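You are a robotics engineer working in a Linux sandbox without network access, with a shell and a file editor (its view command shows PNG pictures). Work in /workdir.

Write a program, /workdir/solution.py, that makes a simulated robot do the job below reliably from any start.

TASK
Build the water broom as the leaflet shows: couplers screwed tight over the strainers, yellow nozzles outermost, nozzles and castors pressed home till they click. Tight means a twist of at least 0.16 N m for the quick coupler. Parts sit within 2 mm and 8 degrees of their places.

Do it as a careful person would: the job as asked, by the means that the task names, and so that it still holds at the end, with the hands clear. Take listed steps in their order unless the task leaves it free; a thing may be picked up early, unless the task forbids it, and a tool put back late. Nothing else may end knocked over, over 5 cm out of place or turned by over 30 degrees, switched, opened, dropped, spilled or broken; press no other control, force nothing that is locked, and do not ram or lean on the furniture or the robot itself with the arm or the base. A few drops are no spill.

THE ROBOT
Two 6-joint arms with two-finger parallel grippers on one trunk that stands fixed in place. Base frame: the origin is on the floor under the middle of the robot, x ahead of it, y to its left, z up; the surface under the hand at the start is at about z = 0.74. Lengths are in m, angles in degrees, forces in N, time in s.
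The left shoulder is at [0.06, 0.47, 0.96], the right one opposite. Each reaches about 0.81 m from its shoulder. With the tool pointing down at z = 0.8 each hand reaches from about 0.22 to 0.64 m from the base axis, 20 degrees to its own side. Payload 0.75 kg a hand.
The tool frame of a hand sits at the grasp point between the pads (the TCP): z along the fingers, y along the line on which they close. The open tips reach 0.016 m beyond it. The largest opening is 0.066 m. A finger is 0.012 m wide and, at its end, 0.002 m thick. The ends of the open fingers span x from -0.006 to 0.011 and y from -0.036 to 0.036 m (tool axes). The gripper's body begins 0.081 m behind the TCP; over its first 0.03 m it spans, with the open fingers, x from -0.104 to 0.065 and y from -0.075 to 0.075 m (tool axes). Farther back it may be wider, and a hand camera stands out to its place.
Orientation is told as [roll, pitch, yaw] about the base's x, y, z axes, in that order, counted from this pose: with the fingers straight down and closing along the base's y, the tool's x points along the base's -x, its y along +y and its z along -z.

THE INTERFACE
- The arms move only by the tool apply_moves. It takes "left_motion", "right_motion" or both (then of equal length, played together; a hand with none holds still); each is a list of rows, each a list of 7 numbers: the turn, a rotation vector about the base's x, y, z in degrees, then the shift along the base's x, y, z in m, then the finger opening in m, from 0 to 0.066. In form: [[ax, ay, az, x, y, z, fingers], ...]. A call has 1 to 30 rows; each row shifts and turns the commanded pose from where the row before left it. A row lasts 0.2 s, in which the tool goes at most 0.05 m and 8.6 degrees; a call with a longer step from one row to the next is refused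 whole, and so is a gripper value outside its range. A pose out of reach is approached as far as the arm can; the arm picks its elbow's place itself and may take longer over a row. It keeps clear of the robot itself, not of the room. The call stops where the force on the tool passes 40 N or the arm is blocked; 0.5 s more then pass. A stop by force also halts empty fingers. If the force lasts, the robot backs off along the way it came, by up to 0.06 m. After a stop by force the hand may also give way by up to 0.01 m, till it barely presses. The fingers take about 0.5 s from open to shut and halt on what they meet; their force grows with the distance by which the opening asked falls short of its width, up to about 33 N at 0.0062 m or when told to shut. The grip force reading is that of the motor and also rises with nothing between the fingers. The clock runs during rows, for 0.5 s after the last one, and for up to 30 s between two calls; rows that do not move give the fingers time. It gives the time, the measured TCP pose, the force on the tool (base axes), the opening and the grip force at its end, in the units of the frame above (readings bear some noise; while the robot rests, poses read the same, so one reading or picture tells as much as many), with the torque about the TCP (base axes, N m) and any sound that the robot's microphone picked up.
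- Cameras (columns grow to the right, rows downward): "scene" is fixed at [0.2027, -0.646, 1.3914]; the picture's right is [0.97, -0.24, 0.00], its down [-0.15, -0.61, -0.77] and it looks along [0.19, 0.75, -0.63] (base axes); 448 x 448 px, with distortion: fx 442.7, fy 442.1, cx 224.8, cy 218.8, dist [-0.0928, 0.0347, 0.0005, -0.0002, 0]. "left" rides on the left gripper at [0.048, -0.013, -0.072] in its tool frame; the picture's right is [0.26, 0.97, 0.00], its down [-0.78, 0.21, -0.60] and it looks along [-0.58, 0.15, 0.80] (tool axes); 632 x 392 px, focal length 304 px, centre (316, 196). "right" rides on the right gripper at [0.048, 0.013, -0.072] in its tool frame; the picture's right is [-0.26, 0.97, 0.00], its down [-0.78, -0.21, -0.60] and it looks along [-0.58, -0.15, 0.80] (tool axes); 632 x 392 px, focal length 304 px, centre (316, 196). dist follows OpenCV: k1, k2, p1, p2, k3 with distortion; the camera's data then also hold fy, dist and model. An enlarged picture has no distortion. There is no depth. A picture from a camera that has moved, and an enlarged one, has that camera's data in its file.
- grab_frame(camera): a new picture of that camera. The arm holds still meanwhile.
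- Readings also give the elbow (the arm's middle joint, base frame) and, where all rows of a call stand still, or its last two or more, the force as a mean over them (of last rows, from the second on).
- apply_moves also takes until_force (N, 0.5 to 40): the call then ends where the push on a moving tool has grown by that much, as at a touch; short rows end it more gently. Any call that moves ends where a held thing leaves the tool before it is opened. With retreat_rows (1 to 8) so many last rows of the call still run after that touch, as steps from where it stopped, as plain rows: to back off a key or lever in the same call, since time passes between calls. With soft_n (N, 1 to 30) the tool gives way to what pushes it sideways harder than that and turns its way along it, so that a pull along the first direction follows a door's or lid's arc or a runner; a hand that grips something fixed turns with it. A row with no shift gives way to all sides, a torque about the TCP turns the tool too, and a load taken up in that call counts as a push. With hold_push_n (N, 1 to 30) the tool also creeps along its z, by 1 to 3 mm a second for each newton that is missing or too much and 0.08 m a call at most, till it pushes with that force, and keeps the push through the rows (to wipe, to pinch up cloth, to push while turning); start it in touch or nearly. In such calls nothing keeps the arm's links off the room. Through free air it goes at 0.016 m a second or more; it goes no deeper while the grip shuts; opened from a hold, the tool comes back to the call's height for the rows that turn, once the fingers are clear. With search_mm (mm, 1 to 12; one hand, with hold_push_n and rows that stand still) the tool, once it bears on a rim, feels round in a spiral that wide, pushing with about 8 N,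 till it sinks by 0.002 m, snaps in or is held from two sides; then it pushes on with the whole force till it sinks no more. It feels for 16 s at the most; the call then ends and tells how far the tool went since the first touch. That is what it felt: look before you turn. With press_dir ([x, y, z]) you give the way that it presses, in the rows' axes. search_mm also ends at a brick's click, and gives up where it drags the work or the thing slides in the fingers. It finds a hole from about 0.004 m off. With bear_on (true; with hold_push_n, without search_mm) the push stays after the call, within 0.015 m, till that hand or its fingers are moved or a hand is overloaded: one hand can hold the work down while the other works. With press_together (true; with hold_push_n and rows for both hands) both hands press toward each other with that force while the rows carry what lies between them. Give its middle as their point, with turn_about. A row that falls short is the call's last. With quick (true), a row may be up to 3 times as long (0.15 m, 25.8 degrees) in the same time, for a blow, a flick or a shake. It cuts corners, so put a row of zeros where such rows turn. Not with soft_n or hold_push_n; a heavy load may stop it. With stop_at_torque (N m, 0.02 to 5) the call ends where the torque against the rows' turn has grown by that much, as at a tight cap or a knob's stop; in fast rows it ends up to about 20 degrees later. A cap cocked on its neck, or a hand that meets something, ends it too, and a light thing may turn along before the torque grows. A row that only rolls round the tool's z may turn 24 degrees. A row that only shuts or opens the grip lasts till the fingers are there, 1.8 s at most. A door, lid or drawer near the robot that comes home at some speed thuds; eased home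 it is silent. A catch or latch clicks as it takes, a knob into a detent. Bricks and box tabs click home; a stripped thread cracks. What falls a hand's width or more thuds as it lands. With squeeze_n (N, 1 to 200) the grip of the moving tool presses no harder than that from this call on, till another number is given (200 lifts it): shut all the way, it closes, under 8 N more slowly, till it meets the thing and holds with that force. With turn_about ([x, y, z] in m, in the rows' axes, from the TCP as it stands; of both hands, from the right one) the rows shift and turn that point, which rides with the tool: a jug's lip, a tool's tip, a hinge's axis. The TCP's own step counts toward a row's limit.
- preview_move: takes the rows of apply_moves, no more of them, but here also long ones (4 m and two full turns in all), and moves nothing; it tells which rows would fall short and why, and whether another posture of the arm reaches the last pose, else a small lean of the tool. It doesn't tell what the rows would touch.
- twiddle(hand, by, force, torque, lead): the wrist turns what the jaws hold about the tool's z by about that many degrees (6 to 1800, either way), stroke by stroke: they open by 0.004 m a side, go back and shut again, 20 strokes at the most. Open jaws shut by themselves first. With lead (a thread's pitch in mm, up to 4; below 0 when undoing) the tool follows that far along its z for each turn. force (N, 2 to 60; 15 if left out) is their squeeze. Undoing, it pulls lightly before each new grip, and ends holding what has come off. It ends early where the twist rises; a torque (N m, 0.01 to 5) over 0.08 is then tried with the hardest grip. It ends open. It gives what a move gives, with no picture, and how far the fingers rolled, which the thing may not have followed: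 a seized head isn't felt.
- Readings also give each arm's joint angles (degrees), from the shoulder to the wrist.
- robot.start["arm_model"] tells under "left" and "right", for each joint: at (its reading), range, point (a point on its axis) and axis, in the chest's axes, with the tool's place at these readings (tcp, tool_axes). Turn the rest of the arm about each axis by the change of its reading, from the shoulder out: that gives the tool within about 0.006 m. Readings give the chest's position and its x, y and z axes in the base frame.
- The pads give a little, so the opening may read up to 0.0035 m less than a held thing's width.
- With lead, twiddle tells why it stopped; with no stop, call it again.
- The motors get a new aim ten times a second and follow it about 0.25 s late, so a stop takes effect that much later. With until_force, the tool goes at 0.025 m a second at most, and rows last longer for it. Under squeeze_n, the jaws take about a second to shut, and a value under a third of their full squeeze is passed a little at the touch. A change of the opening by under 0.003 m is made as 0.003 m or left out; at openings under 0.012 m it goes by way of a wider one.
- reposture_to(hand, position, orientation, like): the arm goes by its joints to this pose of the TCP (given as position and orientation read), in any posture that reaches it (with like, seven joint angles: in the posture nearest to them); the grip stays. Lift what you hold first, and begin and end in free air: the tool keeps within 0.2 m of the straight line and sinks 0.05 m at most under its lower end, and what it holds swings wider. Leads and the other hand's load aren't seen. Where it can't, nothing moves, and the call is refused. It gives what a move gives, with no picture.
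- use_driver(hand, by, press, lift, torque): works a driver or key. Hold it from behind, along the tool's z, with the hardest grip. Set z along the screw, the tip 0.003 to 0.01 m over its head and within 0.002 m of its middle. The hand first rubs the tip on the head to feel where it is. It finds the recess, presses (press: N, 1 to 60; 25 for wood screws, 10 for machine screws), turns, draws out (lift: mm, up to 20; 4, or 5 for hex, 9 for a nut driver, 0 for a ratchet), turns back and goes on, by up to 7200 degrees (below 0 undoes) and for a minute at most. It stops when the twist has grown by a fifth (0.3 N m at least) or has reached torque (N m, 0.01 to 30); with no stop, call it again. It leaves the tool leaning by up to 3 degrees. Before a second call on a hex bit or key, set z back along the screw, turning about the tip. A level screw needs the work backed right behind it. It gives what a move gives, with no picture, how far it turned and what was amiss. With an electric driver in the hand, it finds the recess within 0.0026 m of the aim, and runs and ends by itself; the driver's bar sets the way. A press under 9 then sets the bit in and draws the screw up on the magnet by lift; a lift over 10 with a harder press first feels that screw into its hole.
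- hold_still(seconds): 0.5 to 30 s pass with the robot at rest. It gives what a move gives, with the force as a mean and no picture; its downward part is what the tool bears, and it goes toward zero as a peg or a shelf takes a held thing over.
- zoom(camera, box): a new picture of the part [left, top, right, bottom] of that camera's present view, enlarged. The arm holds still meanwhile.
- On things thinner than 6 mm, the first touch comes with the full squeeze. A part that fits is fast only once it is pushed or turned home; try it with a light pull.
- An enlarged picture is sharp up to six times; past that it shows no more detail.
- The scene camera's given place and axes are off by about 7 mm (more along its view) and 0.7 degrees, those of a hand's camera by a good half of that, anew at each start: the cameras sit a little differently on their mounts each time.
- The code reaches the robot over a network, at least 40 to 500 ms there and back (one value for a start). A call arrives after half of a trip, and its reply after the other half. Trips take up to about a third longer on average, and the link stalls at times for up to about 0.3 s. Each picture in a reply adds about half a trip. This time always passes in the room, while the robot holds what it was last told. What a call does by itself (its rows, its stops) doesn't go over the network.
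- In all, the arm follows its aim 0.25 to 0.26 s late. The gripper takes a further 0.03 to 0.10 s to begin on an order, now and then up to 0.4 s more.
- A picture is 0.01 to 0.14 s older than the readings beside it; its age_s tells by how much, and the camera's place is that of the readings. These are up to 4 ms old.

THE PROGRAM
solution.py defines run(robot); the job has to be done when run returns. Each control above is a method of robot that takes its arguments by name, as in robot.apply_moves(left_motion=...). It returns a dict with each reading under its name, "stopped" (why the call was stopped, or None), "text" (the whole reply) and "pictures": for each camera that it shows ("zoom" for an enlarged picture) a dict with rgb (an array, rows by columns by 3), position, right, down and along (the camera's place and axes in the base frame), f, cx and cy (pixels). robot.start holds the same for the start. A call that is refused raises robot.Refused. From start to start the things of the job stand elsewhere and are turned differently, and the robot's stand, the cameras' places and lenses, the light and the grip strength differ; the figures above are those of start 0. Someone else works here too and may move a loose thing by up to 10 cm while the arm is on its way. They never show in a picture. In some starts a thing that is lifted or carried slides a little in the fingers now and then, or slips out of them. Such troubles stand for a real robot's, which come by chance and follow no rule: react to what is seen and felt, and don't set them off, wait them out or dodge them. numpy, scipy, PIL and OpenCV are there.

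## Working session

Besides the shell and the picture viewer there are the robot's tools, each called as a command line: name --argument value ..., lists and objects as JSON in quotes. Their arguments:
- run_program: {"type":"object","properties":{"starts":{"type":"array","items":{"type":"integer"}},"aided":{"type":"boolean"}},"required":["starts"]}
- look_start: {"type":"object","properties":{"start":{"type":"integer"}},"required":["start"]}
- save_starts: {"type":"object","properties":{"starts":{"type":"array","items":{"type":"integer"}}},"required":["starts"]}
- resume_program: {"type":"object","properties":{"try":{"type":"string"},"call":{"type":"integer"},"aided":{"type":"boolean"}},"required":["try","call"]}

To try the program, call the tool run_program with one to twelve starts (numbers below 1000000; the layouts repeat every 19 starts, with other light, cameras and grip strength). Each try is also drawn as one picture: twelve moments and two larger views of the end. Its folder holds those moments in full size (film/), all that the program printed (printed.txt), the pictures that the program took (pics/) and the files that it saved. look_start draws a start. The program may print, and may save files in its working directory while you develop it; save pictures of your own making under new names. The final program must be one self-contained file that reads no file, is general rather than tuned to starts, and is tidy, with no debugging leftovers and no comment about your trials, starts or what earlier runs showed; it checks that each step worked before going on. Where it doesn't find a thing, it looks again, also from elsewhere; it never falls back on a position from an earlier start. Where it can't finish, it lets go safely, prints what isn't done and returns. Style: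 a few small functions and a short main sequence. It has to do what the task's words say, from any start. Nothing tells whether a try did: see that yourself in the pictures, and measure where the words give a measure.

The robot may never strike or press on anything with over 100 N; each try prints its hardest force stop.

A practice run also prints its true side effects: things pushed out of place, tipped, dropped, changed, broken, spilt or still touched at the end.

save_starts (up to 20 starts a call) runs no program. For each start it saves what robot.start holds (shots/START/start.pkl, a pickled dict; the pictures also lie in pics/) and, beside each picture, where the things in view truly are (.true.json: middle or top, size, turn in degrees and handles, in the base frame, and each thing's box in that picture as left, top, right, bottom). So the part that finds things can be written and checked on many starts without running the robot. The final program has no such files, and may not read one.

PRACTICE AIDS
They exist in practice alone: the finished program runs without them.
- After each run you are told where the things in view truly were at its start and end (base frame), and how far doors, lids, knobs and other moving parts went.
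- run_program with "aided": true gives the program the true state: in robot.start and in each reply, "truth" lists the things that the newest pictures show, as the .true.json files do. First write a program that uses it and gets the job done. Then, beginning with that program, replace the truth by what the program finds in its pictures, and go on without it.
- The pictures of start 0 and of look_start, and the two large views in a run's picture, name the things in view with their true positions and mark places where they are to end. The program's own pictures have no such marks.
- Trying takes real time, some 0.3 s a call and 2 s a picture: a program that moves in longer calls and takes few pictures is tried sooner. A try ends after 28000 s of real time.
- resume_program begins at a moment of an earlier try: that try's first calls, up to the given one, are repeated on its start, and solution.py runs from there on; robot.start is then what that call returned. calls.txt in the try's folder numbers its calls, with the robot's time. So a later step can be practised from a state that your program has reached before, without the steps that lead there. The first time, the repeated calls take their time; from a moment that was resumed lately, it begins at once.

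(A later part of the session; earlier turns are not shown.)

run_program --starts '[95,96,97,98,99,100,101,102,103,104,105,113]'

```text
start 95: the program ran to its end; ended at 1875 s after 938 calls; force stops 0; side effects: none; picture: runs/043_start95/film.png
truly, at the start (base frame, m): jet strainer middle [0.485, 0.117, 0.75], turned 96.0 degrees; jet strainer middle [0.374, 0.276, 0.75], turned 76.0 degrees; jet strainer middle [0.279, -0.112, 0.75], turned -61.0 degrees; jet strainer middle [0.445, -0.008, 0.747], turned -171.0 degrees; height spacer middle [0.41, 0.031, 0.764], turned -53.0 degrees; height spacer middle [0.449, -0.122, 0.764], turned -177.0 degrees; quick coupler middle [0.509, 0.215, 0.753], turned 146.0 degrees; quick coupler middle [0.309, 0.05, 0.753], turned 97.0 degrees; quick coupler middle [0.339, -0.082, 0.753], turned -76.0 degrees; quick coupler middle [0.384, 0.133, 0.77], turned 93.0 degrees; yellow nozzle middle [0.471, -0.004, 0.75], turned 24.0 degrees; green nozzle middle [0.271, -0.044, 0.75], turned 176.0 degrees; green nozzle middle [0.345, -0.248, 0.75], turned -136.0 degrees; yellow nozzle middle [0.408, -0.264, 0.75], turned -82.0 degrees; swivel castor middle [0.28, 0.007, 0.752], turned -150.0 degrees; swivel castor middle [0.522, -0.236, 0.752], turned -103.0 degrees
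truly, at the end (base frame, m): height spacer middle [0.55, -0.154, 0.781], turned -36.0 degrees; height spacer middle [0.549, 0.145, 0.781], turned 178.0 degrees; quick coupler middle [0.55, 0.08, 0.792], turned 127.0 degrees; quick coupler middle [0.55, -0.088, 0.792], turned -118.0 degrees; quick coupler middle [0.55, -0.032, 0.792], turned -21.0 degrees; yellow nozzle middle [0.55, 0.08, 0.811], turned -97.0 degrees; green nozzle middle [0.55, -0.032, 0.81], turned -151.0 degrees; green nozzle middle [0.55, 0.023, 0.811], turned -148.0 degrees; yellow nozzle middle [0.55, -0.088, 0.812], turned -120.0 degrees; swivel castor middle [0.549, 0.143, 0.822], turned -94.0 degrees; swivel castor middle [0.55, -0.157, 0.822], turned -92.0 degrees; scrap dish middle [0.385, 0.38, 0.752], turned -90.0 degrees
Trying again: the green nozzle lies badly in the fingers.

start 96: the program ran to its end; ended at 1852 s after 934 calls; force stops 0; side effects: none; picture: runs/043_start96/film.png
truly, at the start (base frame, m): jet strainer middle [0.36, 0.205, 0.75], turned 150.0 degrees; jet strainer middle [0.507, 0.128, 0.75], turned -9.0 degrees; jet strainer middle [0.303, 0.098, 0.75], turned -129.0 degrees; jet strainer middle [0.487, -0.025, 0.75], turned 104.0 degrees; height spacer middle [0.296, 0.306, 0.747], turned 7.0 degrees; height spacer middle [0.354, -0.116, 0.747], turned 57.0 degrees; quick coupler middle [0.512, 0.351, 0.753], turned -46.0 degrees; quick coupler middle [0.49, 0.181, 0.753], turned 132.0 degrees; quick coupler middle [0.389, 0.024, 0.77], turned -136.0 degrees; quick coupler middle [0.523, -0.153, 0.753], turned -58.0 degrees; yellow nozzle middle [0.289, 0.256, 0.75], turned 89.0 degrees; green nozzle middle [0.507, 0.427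, 0.75], turned 141.0 degrees; green nozzle middle [0.318, 0.045, 0.75], turned 75.0 degrees; yellow nozzle middle [0.479, -0.087, 0.75], turned 130.0 degrees; swivel castor middle [0.427, 0.203, 0.769], turned 65.0 degrees; swivel castor middle [0.418, 0.108, 0.76], turned -6.0 degrees
truly, at the end (base frame, m): height spacer middle [0.551, 0.244, 0.781], turned 85.0 degrees; height spacer middle [0.549, -0.056, 0.781], turned 65.0 degrees; quick coupler middle [0.55, 0.01, 0.792], turned 100.0 degrees; quick coupler middle [0.55, 0.178, 0.792], turned 117.0 degrees; quick coupler middle [0.55, 0.066, 0.792], turned 163.0 degrees; quick coupler middle [0.55, 0.122, 0.792], turned 130.0 degrees; yellow nozzle middle [0.55, 0.011, 0.811], turned 160.0 degrees; green nozzle middle [0.55, 0.122, 0.811], turned 162.0 degrees; green nozzle middle [0.55, 0.066, 0.811], turned -163.0 degrees; yellow nozzle middle [0.55, 0.178, 0.811], turned 151.0 degrees; swivel castor middle [0.551, 0.241, 0.822], turned -88.0 degrees; swivel castor middle [0.549, -0.059, 0.822], turned -93.0 degrees; scrap dish middle [0.385, 0.48, 0.752], turned -90.0 degrees; new piston middle [0.545, 0.495, 0.79], turned -90.0 degrees; diaphragm plate middle [0.595, -0.525, 0.748], turned -90.0 degrees

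start 97: the program ran to its end; ended at 1993 s after 1016 calls; force stops 0; side effects: none; picture: runs/043_start97/film.png
truly, at the start (base frame, m): jet strainer middle [0.514, 0.372, 0.75], turned -178.0 degrees; jet strainer middle [0.435, 0.044, 0.75], turned 174.0 degrees; jet strainer middle [0.584, -0.176, 0.75], turned 48.0 degrees; jet strainer middle [0.424, -0.216, 0.75], turned -23.0 degrees; height spacer middle [0.357, -0.012, 0.747], turned 15.0 degrees; height spacer middle [0.499, 0.06, 0.747], turned -144.0 degrees; quick coupler middle [0.339, -0.164, 0.753], turned -39.0 degrees; quick coupler middle [0.46, 0.32, 0.753], turned 25.0 degrees; quick coupler middle [0.431, 0.167, 0.77], turned -24.0 degrees; quick coupler middle [0.429, -0.039, 0.77], turned -116.0 degrees; yellow nozzle middle [0.3, 0.115, 0.75], turned -82.0 degrees; green nozzle middle [0.511, 0.314, 0.75], turned -8.0 degrees; green nozzle middle [0.494, 0.008, 0.75], turned 21.0 degrees; yellow nozzle middle [0.346, 0.184, 0.75], turned 150.0 degrees; swivel castor middle [0.343, -0.066, 0.759], turned 85.0 degrees; swivel castor middle [0.356, 0.045, 0.752], turned -27.0 degrees
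truly, at the end (base frame, m): height spacer middle [0.55, 0.194, 0.781], turned 11.0 degrees; height spacer middle [0.55, -0.106, 0.781], turned 48.0 degrees; quick coupler middle [0.55, -0.04, 0.792], turned -162.0 degrees; quick coupler middle [0.55, 0.072, 0.792], turned 112.0 degrees; quick coupler middle [0.55, 0.016, 0.792], turned 114.0 degrees; quick coupler middle [0.55, 0.128, 0.792], turned -165.0 degrees; yellow nozzle middle [0.55, -0.04, 0.81], turned 155.0 degrees; green nozzle middle [0.55, 0.016, 0.81], turned 144.0 degrees; green nozzle middle [0.55, 0.072, 0.81], turned -149.0 degrees; yellow nozzle middle [0.55, 0.128, 0.81], turned -171.0 degrees; swivel castor middle [0.549, -0.109, 0.822], turned -92.0 degrees; swivel castor middle [0.55, 0.191, 0.822], turned -89.0 degrees; scrap dish middle [0.385, 0.43, 0.752], turned -90.0 degrees; new piston middle [0.545, 0.445, 0.79], turned -90.0 degrees
Trying again: the strainer is no longer where it was.
Trying again: the fingers did not get hold of the castor.

start 98: the program ran to its end; ended at 2015 s after 1051 calls; force stops 0; side effects: none; picture: runs/043_start98/film.png
truly, at the start (base frame, m): jet strainer middle [0.314, -0.2, 0.75], turned -70.0 degrees; jet strainer middle [0.492, 0.089, 0.75], turned -176.0 degrees; jet strainer middle [0.482, 0.274, 0.75], turned 74.0 degrees; jet strainer middle [0.27, 0.041, 0.75], turned 10.0 degrees; height spacer middle [0.484, 0.177, 0.747], turned -72.0 degrees; height spacer middle [0.481, -0.064, 0.747], turned 85.0 degrees; quick coupler middle [0.383, 0.234, 0.753], turned 150.0 degrees; quick coupler middle [0.304, -0.141, 0.753], turned 119.0 degrees; quick coupler middle [0.492, -0.125, 0.753], turned -24.0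 degrees; quick coupler middle [0.331, -0.076, 0.753], turned 56.0 degrees; yellow nozzle middle [0.272, -0.023, 0.75], turned -178.0 degrees; green nozzle middle [0.327, 0.228, 0.75], turned 163.0 degrees; green nozzle middle [0.526, -0.229, 0.75], turned -152.0 degrees; yellow nozzle middle [0.474, -0.007, 0.75], turned -101.0 degrees; swivel castor middle [0.422, -0.004, 0.752], turned 82.0 degrees; swivel castor middle [0.403, -0.092, 0.769], turned -90.0 degrees
truly, at the end (base frame, m): height spacer middle [0.55, 0.145, 0.781], turned -110.0 degrees; height spacer middle [0.551, -0.155, 0.781], turned 109.0 degrees; quick coupler middle [0.55, -0.034, 0.792], turned 118.0 degrees; quick coupler middle [0.55, 0.022, 0.792], turned -120.0 degrees; quick coupler middle [0.55, -0.09, 0.792], turned 91.0 degrees; quick coupler middle [0.55, 0.078, 0.792], turned 168.0 degrees; yellow nozzle middle [0.55, 0.078, 0.81], turned -155.0 degrees; green nozzle middle [0.55, 0.022, 0.81], turned 117.0 degrees; green nozzle middle [0.55, -0.034, 0.81], turned -125.0 degrees; yellow nozzle middle [0.55, -0.089, 0.81], turned -137.0 degrees; swivel castor middle [0.55, 0.141, 0.822], turned -89.0 degrees; swivel castor middle [0.55, -0.159, 0.822], turned -92.0 degrees; scrap dish middle [0.385, 0.38, 0.752], turned -90.0 degrees; new piston middle [0.545, 0.395, 0.79], turned -90.0 degrees
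Trying again: the castor has not clicked home.

start 99: the program ran to its end; ended at 2240 s after 1020 calls; force stops 0; side effects: none; picture: runs/043_start99/film.png
truly, at the start (base frame, m): jet strainer middle [0.301, -0.059, 0.75], turned 33.0 degrees; jet strainer middle [0.501, 0.019, 0.75], turned -61.0 degrees; jet strainer middle [0.475, 0.235, 0.75], turned 33.0 degrees; jet strainer middle [0.492, -0.268, 0.75], turned -134.0 degrees; height spacer middle [0.497, 0.097, 0.747], turned 172.0 degrees; height spacer middle [0.337, -0.187, 0.747], turned -93.0 degrees; quick coupler middle [0.339, -0.237, 0.753], turned -176.0 degrees; quick coupler middle [0.351, 0.213, 0.753], turned -10.0 degrees; quick coupler middle [0.3, -0.15, 0.753], turned -68.0 degrees; quick coupler middle [0.486, 0.148, 0.753], turned 171.0 degrees; yellow nozzle middle [0.351, 0.114, 0.75], turned 21.0 degrees; green nozzle middle [0.345, 0.067, 0.75], turned -62.0 degrees; green nozzle middle [0.349, 0.016, 0.75], turned 127.0 degrees; yellow nozzle middle [0.565, -0.226, 0.75], turned -162.0 degrees; swivel castor middle [0.436, -0.003, 0.752], turned -57.0 degrees; swivel castor middle [0.391, -0.137, 0.769], turned 68.0 degrees
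truly, at the end (base frame, m): height spacer middle [0.55, 0.145, 0.781], turned 158.0 degrees; height spacer middle [0.55, -0.156, 0.781], turned 119.0 degrees; quick coupler middle [0.55, -0.033, 0.792], turned -159.0 degrees; quick coupler middle [0.55, 0.079, 0.792], turned -175.0 degrees; quick coupler middle [0.55, 0.023, 0.792], turned -115.0 degrees; quick coupler middle [0.55, -0.089, 0.792], turned 61.0 degrees; yellow nozzle middle [0.55, 0.078, 0.811], turned -168.0 degrees; green nozzle middle [0.55, -0.034, 0.81], turned -118.0 degrees; green nozzle middle [0.55, 0.023, 0.811], turned -152.0 degrees; yellow nozzle middle [0.55, -0.09, 0.81], turned -124.0 degrees; swivel castor middle [0.55, 0.142, 0.822], turned -93.0 degrees; swivel castor middle [0.551, -0.158, 0.821], turned -95.0 degrees; adjusting knob middle [0.505, 0.53, 0.853], turned -90.0 degrees; scrap dish middle [0.385, 0.38, 0.752], turned -90.0 degrees; new piston middle [0.545, 0.395, 0.79], turned -90.0 degrees
Trying again: the fingers did not get hold of the coupler.
Trying again: the coupler slipped out of the fingers.
Trying again: the coupler slipped out of the fingers.
Trying again: the castor has not clicked home.

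start 100: the program ran to its end; ended at 1891 s after 1018 calls; force stops 0; side effects: none; picture: runs/043_start100/film.png
truly, at the start (base frame, m): jet strainer middle [0.474, 0.006, 0.75], turned 1.0 degrees; jet strainer middle [0.47, 0.072, 0.75], turned 62.0 degrees; jet strainer middle [0.492, 0.287, 0.75], turned 36.0 degrees; jet strainer middle [0.547, -0.091, 0.75], turned 5.0 degrees; height spacer middle [0.42, 0.332, 0.764], turned -19.0 degrees; height spacer middle [0.406, 0.241, 0.764], turned -9.0 degrees; quick coupler middle [0.341, 0.269, 0.753], turned -43.0 degrees; quick coupler middle [0.469, 0.424, 0.753], turned -95.0 degrees; quick coupler middle [0.394, -0.023, 0.77], turned 136.0 degrees; quick coupler middle [0.43, 0.136, 0.753], turned -149.0 degrees; yellow nozzle middle [0.283, 0.332, 0.75], turned 126.0 degrees; green nozzle middle [0.492, 0.225, 0.75], turned 28.0 degrees; green nozzle middle [0.307, -0.023, 0.75], turned -143.0 degrees; yellow nozzle middle [0.301, 0.083, 0.75], turned -108.0 degrees; swivel castor middle [0.502, 0.352, 0.752], turned -86.0 degrees; swivel castor middle [0.302, 0.031, 0.752], turned 24.0 degrees
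truly, at the end (base frame, m): height spacer middle [0.55, 0.294, 0.781], turned -79.0 degrees; height spacer middle [0.55, -0.005, 0.781], turned 19.0 degrees; quick coupler middle [0.55, 0.06, 0.792], turned 130.0 degrees; quick coupler middle [0.55, 0.228, 0.792], turned 139.0 degrees; quick coupler middle [0.55, 0.172, 0.792], turned 177.0 degrees; yellow nozzle middle [0.55, 0.228, 0.811], turned 50.0 degrees; yellow nozzle middle [0.55, 0.061, 0.81], turned 163.0 degrees; swivel castor middle [0.55, 0.291, 0.822], turned -90.0 degrees; swivel castor middle [0.55, -0.008, 0.822], turned -89.0 degrees; scrap dish middle [0.385, 0.53, 0.752], turned -90.0 degrees; new piston middle [0.545, 0.545, 0.79], turned -90.0 degrees; diaphragm plate middle [0.595, -0.475, 0.748], turned -90.0 degrees
Trying again: the strainer is no longer where it was.
Trying again: the yellow nozzle slipped out of the fingers.
Trying again: the castor slipped out of the fingers.

start 101: the program ran to its end; ended at 1987 s after 1008 calls; force stops 0; side effects: none; picture: runs/043_start101/film.png
truly, at the start (base frame, m): jet strainer middle [0.333, 0.038, 0.75], turned -27.0 degrees; jet strainer middle [0.544, -0.022, 0.75], turned 126.0 degrees; jet strainer middle [0.553, -0.169, 0.75], turned 155.0 degrees; jet strainer middle [0.344, 0.14, 0.75], turned -40.0 degrees; height spacer middle [0.385, 0.082, 0.747], turned 28.0 degrees; height spacer middle [0.496, 0.128, 0.764], turned 138.0 degrees; quick coupler middle [0.343, 0.23, 0.753], turned 144.0 degrees; quick coupler middle [0.398, 0.137, 0.753], turned -81.0 degrees; quick coupler middle [0.532, 0.043, 0.753], turned 51.0 degrees; quick coupler middle [0.463, 0.034, 0.753], turned -43.0 degrees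; yellow nozzle middle [0.353, -0.025, 0.75], turned 35.0 degrees; green nozzle middle [0.615, 0.36, 0.75], turned -34.0 degrees; green nozzle middle [0.598, -0.201, 0.75], turned -171.0 degrees; yellow nozzle middle [0.547, 0.129, 0.75], turned -122.0 degrees; swivel castor middle [0.535, 0.21, 0.758], turned -54.0 degrees; swivel castor middle [0.397, -0.217, 0.752], turned 86.0 degrees
truly, at the end (base frame, m): height spacer middle [0.6, -0.105, 0.781], turned -18.0 degrees; height spacer middle [0.601, 0.195, 0.781], turned 102.0 degrees; quick coupler middle [0.6, 0.017, 0.792], turned 159.0 degrees; quick coupler middle [0.6, 0.073, 0.792], turned 173.0 degrees; quick coupler middle [0.6, -0.039, 0.792], turned -155.0 degrees; quick coupler middle [0.601, 0.129, 0.792], turned 130.0 degrees; yellow nozzle middle [0.6, -0.039, 0.81], turned -108.0 degrees; green nozzle middle [0.6, 0.073, 0.811], turned 151.0 degrees; green nozzle middle [0.6, 0.017, 0.81], turned 121.0 degrees; yellow nozzle middle [0.601, 0.129, 0.81], turned -167.0 degrees; swivel castor middle [0.601, 0.192, 0.822], turned -88.0 degrees; swivel castor middle [0.6, -0.108, 0.822], turned -89.0 degrees; scrap dish middle [0.435, 0.43, 0.752], turned -90.0 degrees; adjusting knob middle [0.555, 0.58, 0.853], turned -90.0 degrees; new piston middle [0.595, 0.445, 0.79], turned -90.0 degrees

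start 102: the program ran to its end; ended at 2477 s after 1042 calls; force stops 0; side effects: none; picture: runs/043_start102/film.png
truly, at the start (base frame, m): jet strainer middle [0.305, 0.095, 0.75], turned -178.0 degrees; jet strainer middle [0.338, 0.099, 0.75], turned 37.0 degrees; jet strainer middle [0.306, -0.247, 0.75], turned -165.0 degrees; jet strainer middle [0.506, -0.197, 0.75], turned 63.0 degrees; height spacer middle [0.492, 0.092, 0.747], turned -13.0 degrees; height spacer middle [0.303, -0.054, 0.747], turned -166.0 degrees; quick coupler middle [0.483, 0.199, 0.753], turned -83.0 degrees; quick coupler middle [0.479, -0.098, 0.753], turned 180.0 degrees; quick coupler middle [0.396, 0.182, 0.769], turned -50.0 degrees; quick coupler middle [0.332, -0.089, 0.753], turned 180.0 degrees; yellow nozzle middle [0.48, 0.053, 0.75], turned 132.0 degrees; green nozzle middle [0.278, 0.032, 0.75], turned 38.0 degrees; green nozzle middle [0.283, -0.165, 0.75], turned -144.0 degrees; yellow nozzle middle [0.542, -0.251, 0.75], turned 141.0 degrees; swivel castor middle [0.453, 0.25, 0.752], turned -121.0 degrees; swivel castor middle [0.395, -0.182, 0.769], turned 112.0 degrees
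truly, at the end (base frame, m): height spacer middle [0.55, 0.145, 0.781], turned -22.0 degrees; quick coupler middle [0.55, -0.089, 0.792], turned -155.0 degrees; quick coupler middle [0.55, 0.079, 0.792], turned 168.0 degrees; quick coupler middle [0.55, 0.023, 0.792], turned 138.0 degrees; quick coupler middle [0.55, -0.033, 0.792], turned -40.0 degrees; yellow nozzle middle [0.55, -0.089, 0.811], turned -159.0 degrees; green nozzle middle [0.55, -0.033, 0.81], turned -150.0 degrees; green nozzle middle [0.55, 0.023, 0.81], turned -155.0 degrees; yellow nozzle middle [0.55, 0.079, 0.81], turned 160.0 degrees; swivel castor middle [0.549, 0.142, 0.822], turned -96.0 degrees; swivel castor middle [0.55, -0.158, 0.822], turned -91.0 degrees; adjusting knob middle [0.505, 0.53, 0.853], turned -90.0 degrees; scrap dish middle [0.385, 0.38, 0.752], turned -90.0 degrees; new piston middle [0.545, 0.395, 0.79], turned -90.0 degrees

start 103: the program ran to its end; ended at 1905 s after 950 calls; force stops 0; side effects: none; picture: runs/043_start103/film.png
truly, at the start (base frame, m): jet strainer middle [0.329, 0.091, 0.75], turned -51.0 degrees; jet strainer middle [0.586, 0.382, 0.75], turned 49.0 degrees; jet strainer middle [0.484, 0.146, 0.75], turned 102.0 degrees; jet strainer middle [0.536, 0.366, 0.75], turned 145.0 degrees; height spacer middle [0.436, 0.429, 0.747], turned 43.0 degrees; height spacer middle [0.306, 0.244, 0.747], turned 16.0 degrees; quick coupler middle [0.482, 0.278, 0.753], turned 9.0 degrees; quick coupler middle [0.294, 0.026, 0.753], turned -178.0 degrees; quick coupler middle [0.319, 0.172, 0.753], turned -149.0 degrees; quick coupler middle [0.349, -0.061, 0.753], turned -101.0 degrees; yellow nozzle middle [0.481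, -0.006, 0.75], turned -28.0 degrees; green nozzle middle [0.477, 0.341, 0.75], turned 55.0 degrees; green nozzle middle [0.356, 0.034, 0.75], turned -54.0 degrees; yellow nozzle middle [0.286, -0.036, 0.75], turned 31.0 degrees; swivel castor middle [0.414, 0.124, 0.763], turned 160.0 degrees; swivel castor middle [0.384, 0.188, 0.769], turned 131.0 degrees
truly, at the end (base frame, m): height spacer middle [0.55, 0.294, 0.781], turned -108.0 degrees; height spacer middle [0.55, -0.006, 0.781], turned -105.0 degrees; quick coupler middle [0.55, 0.228, 0.792], turned -153.0 degrees; quick coupler middle [0.549, 0.06, 0.792], turned 125.0 degrees; quick coupler middle [0.55, 0.172, 0.792], turned 109.0 degrees; quick coupler middle [0.549, 0.116, 0.792], turned 129.0 degrees; yellow nozzle middle [0.549, 0.228, 0.811], turned -142.0 degrees; green nozzle middle [0.549, 0.116, 0.81], turned -150.0 degrees; green nozzle middle [0.55, 0.173, 0.811], turned -153.0 degrees; yellow nozzle middle [0.549, 0.06, 0.81], turned 102.0 degrees; swivel castor middle [0.55, 0.291, 0.822], turned -91.0 degrees; swivel castor middle [0.55, -0.008, 0.821], turned -89.0 degrees; scrap dish middle [0.385, 0.53, 0.752], turned -90.0 degrees; adjusting knob middle [0.505, 0.68, 0.853], turned -90.0 degrees; new piston middle [0.545, 0.545, 0.79], turned -90.0 degrees; diaphragm plate middle [0.595, -0.475, 0.748], turned -90.0 degrees

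start 104: the program ran to its end; ended at 1842 s after 897 calls; force stops 0; side effects: none; picture: runs/043_start104/film.png
truly, at the start (base frame, m): jet strainer middle [0.357, 0.029, 0.75], turned 144.0 degrees; jet strainer middle [0.368, -0.156, 0.75], turned 15.0 degrees; jet strainer middle [0.31, -0.082, 0.75], turned 103.0 degrees; jet strainer middle [0.357, -0.037, 0.75], turned -21.0 degrees; height spacer middle [0.366, 0.359, 0.747], turned 13.0 degrees; height spacer middle [0.412, -0.075, 0.764], turned -58.0 degrees; quick coupler middle [0.362, -0.11, 0.769], turned -178.0 degrees; quick coupler middle [0.503, 0.361, 0.753], turned -155.0 degrees; quick coupler middle [0.505, -0.162, 0.753], turned -25.0 degrees; quick coupler middle [0.413, 0.097, 0.753], turned -80.0 degrees; yellow nozzle middle [0.283, 0.1, 0.75], turned 138.0 degrees; green nozzle middle [0.498, 0.131, 0.75], turned -107.0 degrees; green nozzle middle [0.325, 0.178, 0.75], turned 117.0 degrees; yellow nozzle middle [0.478, -0.039, 0.75], turned 109.0 degrees; swivel castor middle [0.436, 0.2, 0.769], turned 163.0 degrees; swivel castor middle [0.496, 0.038, 0.755], turned -47.0 degrees
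truly, at the end (base frame, m): height spacer middle [0.551, 0.245, 0.781], turned 46.0 degrees; height spacer middle [0.55, -0.055, 0.781], turned -134.0 degrees; quick coupler middle [0.55, 0.179, 0.792], turned -119.0 degrees; quick coupler middle [0.55, 0.123, 0.792], turned 123.0 degrees; quick coupler middle [0.55, 0.011, 0.792], turned -152.0 degrees; quick coupler middle [0.55, 0.067, 0.792], turned -78.0 degrees; yellow nozzle middle [0.55, 0.011, 0.811], turned 155.0 degrees; green nozzle middle [0.55, 0.123, 0.81], turned -178.0 degrees; green nozzle middle [0.55, 0.067, 0.81], turned 115.0 degrees; yellow nozzle middle [0.55, 0.179, 0.811], turned 62.0 degrees; swivel castor middle [0.551, 0.242, 0.822], turned -89.0 degrees; swivel castor middle [0.549, -0.058, 0.822], turned -94.0 degrees; scrap dish middle [0.385, 0.48, 0.752], turned -90.0 degrees; adjusting knob middle [0.505, 0.63, 0.853], turned -90.0 degrees; new piston middle [0.545, 0.495, 0.79], turned -90.0 degrees; diaphragm plate middle [0.595, -0.525, 0.748], turned -90.0 degrees
Trying again: the strainer is no longer where it was.
Trying again: the coupler lies otherwise than it was seen.

start 105: the program ran to its end; ended at 2427 s after 1053 calls; force stops 0; side effects: none; picture: runs/043_start105/film.png
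truly, at the start (base frame, m): jet strainer middle [0.263, -0.198, 0.75], turned 96.0 degrees; jet strainer middle [0.439, 0.295, 0.75], turned 89.0 degrees; jet strainer middle [0.37, 0.317, 0.75], turned 11.0 degrees; jet strainer middle [0.48, -0.037, 0.75], turned 176.0 degrees; height spacer middle [0.496, -0.106, 0.747], turned 45.0 degrees; height spacer middle [0.332, -0.11, 0.747], turned -114.0 degrees; quick coupler middle [0.494, 0.077, 0.753], turned -18.0 degrees; quick coupler middle [0.347, -0.173, 0.753], turned -157.0 degrees; quick coupler middle [0.345, 0.007, 0.753], turned -96.0 degrees; quick coupler middle [0.3, 0.113, 0.753], turned -30.0 degrees; yellow nozzle middle [0.3, 0.278, 0.75], turned 71.0 degrees; green nozzle middle [0.495, 0.032, 0.75], turned 124.0 degrees; green nozzle middle [0.494, 0.229, 0.75], turned -101.0 degrees; yellow nozzle middle [0.393, 0.057, 0.75], turned -52.0 degrees; swivel castor middle [0.313, 0.209, 0.752], turned 174.0 degrees; swivel castor middle [0.469, -0.188, 0.757], turned -158.0 degrees
truly, at the end (base frame, m): height spacer middle [0.55, 0.195, 0.781], turned 14.0 degrees; height spacer middle [0.55, -0.105, 0.781], turned -5.0 degrees; quick coupler middle [0.55, 0.129, 0.792], turned -132.0 degrees; quick coupler middle [0.55, 0.073, 0.792], turned -175.0 degrees; quick coupler middle [0.55, 0.017, 0.792], turned 114.0 degrees; quick coupler middle [0.55, -0.039, 0.792], turned -121.0 degrees; yellow nozzle middle [0.55, 0.129, 0.81], turned 96.0 degrees; green nozzle middle [0.55, 0.073, 0.811], turned 121.0 degrees; green nozzle middle [0.55, 0.017, 0.811], turned 146.0 degrees; yellow nozzle middle [0.55, -0.039, 0.811], turned -174.0 degrees; swivel castor middle [0.549, -0.108, 0.822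], turned -93.0 degrees; swivel castor middle [0.55, 0.192, 0.822], turned -88.0 degrees; adjusting knob middle [0.505, 0.58, 0.853], turned -90.0 degrees; scrap dish middle [0.385, 0.43, 0.752], turned -90.0 degrees; new piston middle [0.545, 0.445, 0.79], turned -90.0 degrees; diaphragm plate middle [0.595, -0.575, 0.748], turned -90.0 degrees

start 113: the program ran to its end; ended at 2038 s after 1013 calls; force stops 0; side effects: none; picture: runs/043_start113/film.png
truly, at the start (base frame, m): jet strainer middle [0.54, -0.234, 0.75], turned -140.0 degrees; jet strainer middle [0.365, 0.005, 0.75], turned -126.0 degrees; jet strainer middle [0.496, 0.289, 0.75], turned -73.0 degrees; jet strainer middle [0.574, -0.23, 0.75], turned 96.0 degrees; height spacer middle [0.5, -0.144, 0.747], turned -65.0 degrees; height spacer middle [0.45, 0.074, 0.764], turned -63.0 degrees; quick coupler middle [0.407, 0.274, 0.753], turned 54.0 degrees; quick coupler middle [0.41, -0.182, 0.77], turned -128.0 degrees; quick coupler middle [0.3, 0.153, 0.753], turned -117.0 degrees; quick coupler middle [0.491, -0.284, 0.753], turned -167.0 degrees; yellow nozzle middle [0.326, -0.106, 0.75], turned -31.0 degrees; green nozzle middle [0.287, -0.014, 0.75], turned -23.0 degrees; green nozzle middle [0.282, -0.264, 0.75], turned -144.0 degrees; yellow nozzle middle [0.354, -0.297, 0.75], turned -74.0 degrees; swivel castor middle [0.442, 0.157, 0.769], turned 136.0 degrees; swivel castor middle [0.449, -0.005, 0.752], turned 46.0 degrees
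truly, at the end (base frame, m): height spacer middle [0.551, -0.155, 0.781], turned -54.0 degrees; height spacer middle [0.551, 0.145, 0.781], turned -9.0 degrees; quick coupler middle [0.551, -0.033, 0.792], turned 172.0 degrees; quick coupler middle [0.55, 0.079, 0.792], turned -177.0 degrees; quick coupler middle [0.551, 0.023, 0.792], turned 164.0 degrees; quick coupler middle [0.551, -0.089, 0.792], turned -121.0 degrees; yellow nozzle middle [0.551, -0.089, 0.81], turned -102.0 degrees; green nozzle middle [0.551, -0.033, 0.81], turned 111.0 degrees; green nozzle middle [0.55, 0.023, 0.811], turned -154.0 degrees; yellow nozzle middle [0.55, 0.079, 0.81], turned -137.0 degrees; swivel castor middle [0.551, -0.158, 0.822], turned -91.0 degrees; swivel castor middle [0.55, 0.142, 0.822], turned -94.0 degrees; scrap dish middle [0.385, 0.38, 0.752], turned -90.0 degrees; new piston middle [0.545, 0.395, 0.79], turned -90.0 degrees
Trying again: the fingers did not get hold of the green nozzle.
Trying again: the castor is no longer where it was.
Trying again: the castor slipped out of the fingers.
```

```bash
cd /workdir; for d in runs/043_start*; do echo "$d $(grep -h 'TEXT heard' $d/say.txt | sed 's/.*heard: //' | tr '\n' ' ') | tight: $(awk '/ hex /{l=$0} /checkpoint [5-8]$/{n=split(l,a,"twist "); split(a[2],b," "); printf "%s ", b[1]}' $d/say.txt) | $(tail -1 $d/say.txt)"; done; grep -E 'click (True|False)|heard|MISHAP|hub' runs/043_start98/say.txt runs/043_start99/say.txt | sed 's/runs.043_//' | cut -c1-120 | tail -90
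```

```text
runs/043_start100 snap snap snap snap snap pop snap snap  | tight: 0.3 0.33 0.42 0.29  | [1018 1891] END 0 1891.0 cpu 197.893276298
runs/043_start101 snap snap snap snap snap snap  | tight: 0.28 0.3 0.29 0.33  | [1008 1987] END 0 1987.4 cpu 223.737612904
runs/043_start102 snap snap snap snap snap pop snap snap  | tight: 0.33 0.38 0.36 0.29  | [1042 2477] END 0 2476.6 cpu 223.254993338
runs/043_start103 snap snap snap snap snap pop snap snap  | tight: 0.29 0.3 0.29 0.28  | [950 1905] END 0 1904.9 cpu 223.379540029
runs/043_start104 snap snap snap snap snap snap  | tight: 0.52 0.31 0.31 0.48  | [897 1842] END 0 1842.3 cpu 179.964629269
runs/043_start105 snap snap snap snap snap snap  | tight: 0.52 0.28 0.31 0.54  | [1053 2427] END 0 2427.0 cpu 237.014626891
runs/043_start113 snap snap snap snap snap pop snap snap  | tight: 0.3 0.29 0.31 0.34  | [1013 2038] END 0 2038.2 cpu 234.464365778
runs/043_start95 snap snap snap snap snap pop snap snap  | tight: 0.39 0.37 0.37 0.42  | [938 1875] END 0 1874.7 cpu 198.336090798
runs/043_start96 snap snap snap snap snap snap  | tight: 0.53 0.63 0.3 0.43  | [934 1852] END 0 1852.2 cpu 195.404929485
runs/043_start97 snap snap snap snap snap snap  | tight: 0.37 0.34 0.53 0.36  | [1016 1993] END 0 1992.8 cpu 236.139244947
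runs/043_start98 snap snap snap snap snap pop snap snap  | tight: 0.49 0.28 0.39 0.28  | [1051 2015] END 0 2015.1 cpu 228.332782215
runs/043_start99 snap snap snap snap snap snap  | tight: 0.31 0.55 0.33 0.31  | [1020 2240] END 0 2240.2 cpu 242.748799708
start98/say.txt:[565 1159]    TEXT heard: snap
start98/say.txt:[569 1163] click True False
start98/say.txt:[612 1243]    TEXT heard: snap
start98/say.txt:[616 1247] click True False
start98/say.txt:[649 1309] click False False
start98/say.txt:[663 1329]    TEXT heard: snap
start98/say.txt:[667 1334] click True False
start98/say.txt:[716 1433]    TEXT heard: snap
start98/say.txt:[720 1437] click True False
start98/say.txt:[795 1575] click False -178.8
start98/say.txt:[808 1597] click False 91.9
start98/say.txt:[821 1624] click False 1.7
start98/say.txt:[821 1624] hub right 62 3.0 [ 0.8 -0.3 -0.5]
start98/say.txt:[837 1654]    TEXT heard: snap
start98/say.txt:[841 1658] click True 11.1
start98/say.txt:[850 1675] click True 9.8
start98/say.txt:[861 1693] click True 9.6
start98/say.txt:[872 1710] click True 9.4
start98/say.txt:[884 1728] click True 9.5
start98/say.txt:[893 1743] MISHAP the castor has not clicked home
start98/say.txt:[896 1749] click True 10.0
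start98/say.txt:[908 1769] click True 9.7
start98/say.txt:[918 1785] click True 9.6
start98/say.txt:[928 1801] click True 8.9
start98/say.txt:[939 1818] click True 8.8
start98/say.txt:[949 1834] click True 9.0
start98/say.txt:[957 1849]    TEXT heard: pop
start98/say.txt:[961 1855]    TEXT heard: snap
start98/say.txt:[963 1855] click True 1.6
start98/say.txt:[1001 1921] click False 179.5
start98/say.txt:[1016 1946] click False -92.0
start98/say.txt:[1030 1972] click False 2.5
start98/say.txt:[1030 1972] hub left 62 3.0 [ 0.9 -0.1 -0.5]
start98/say.txt:[1046 2004]    TEXT heard: snap
start98/say.txt:[1050 2008] click True -1.2
start99/say.txt:[340 771] MISHAP the fingers did not get hold of the coupler
start99/say.txt:[352 794] MISHAP the coupler slipped out of the fingers
start99/say.txt:[469 1061] MISHAP the coupler slipped out of the fingers
start99/say.txt:[615 1380]    TEXT heard: snap
start99/say.txt:[619 1385] click True False
start99/say.txt:[663 1486]    TEXT heard: snap
start99/say.txt:[667 1490] click True False
start99/say.txt:[706 1566] click False False
start99/say.txt:[717 1585]    TEXT heard: snap
start99/say.txt:[721 1590] click True False
start99/say.txt:[765 1683]    TEXT heard: snap
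start99/say.txt:[769 1688] click True False
start99/say.txt:[834 1833] click False -178.8
start99/say.txt:[849 1861] click False 91.0
start99/say.txt:[861 1886] click False 1.0
start99/say.txt:[861 1886] hub right 62 3.0 [ 0.8 -0.3 -0.5]
start99/say.txt:[874 1916]    TEXT heard: snap
start99/say.txt:[878 1921] click True 5.2
start99/say.txt:[888 1943] click True 5.0
start99/say.txt:[898 1963] click True 4.6
start99/say.txt:[909 1983] click True 4.7
start99/say.txt:[920 2004] click True 4.8
start99/say.txt:[930 2024] MISHAP the castor has not clicked home
start99/say.txt:[933 2031] click True 4.3
start99/say.txt:[973 2129] click False 179.9
start99/say.txt:[986 2155] click False -91.9
start99/say.txt:[999 2186] click False 0.6
start99/say.txt:[999 2186] hub left 62 3.0 [ 0.8 -0.3 -0.5]
start99/say.txt:[1015 2226]    TEXT heard: snap
start99/say.txt:[1019 2230] click True 2.9
```

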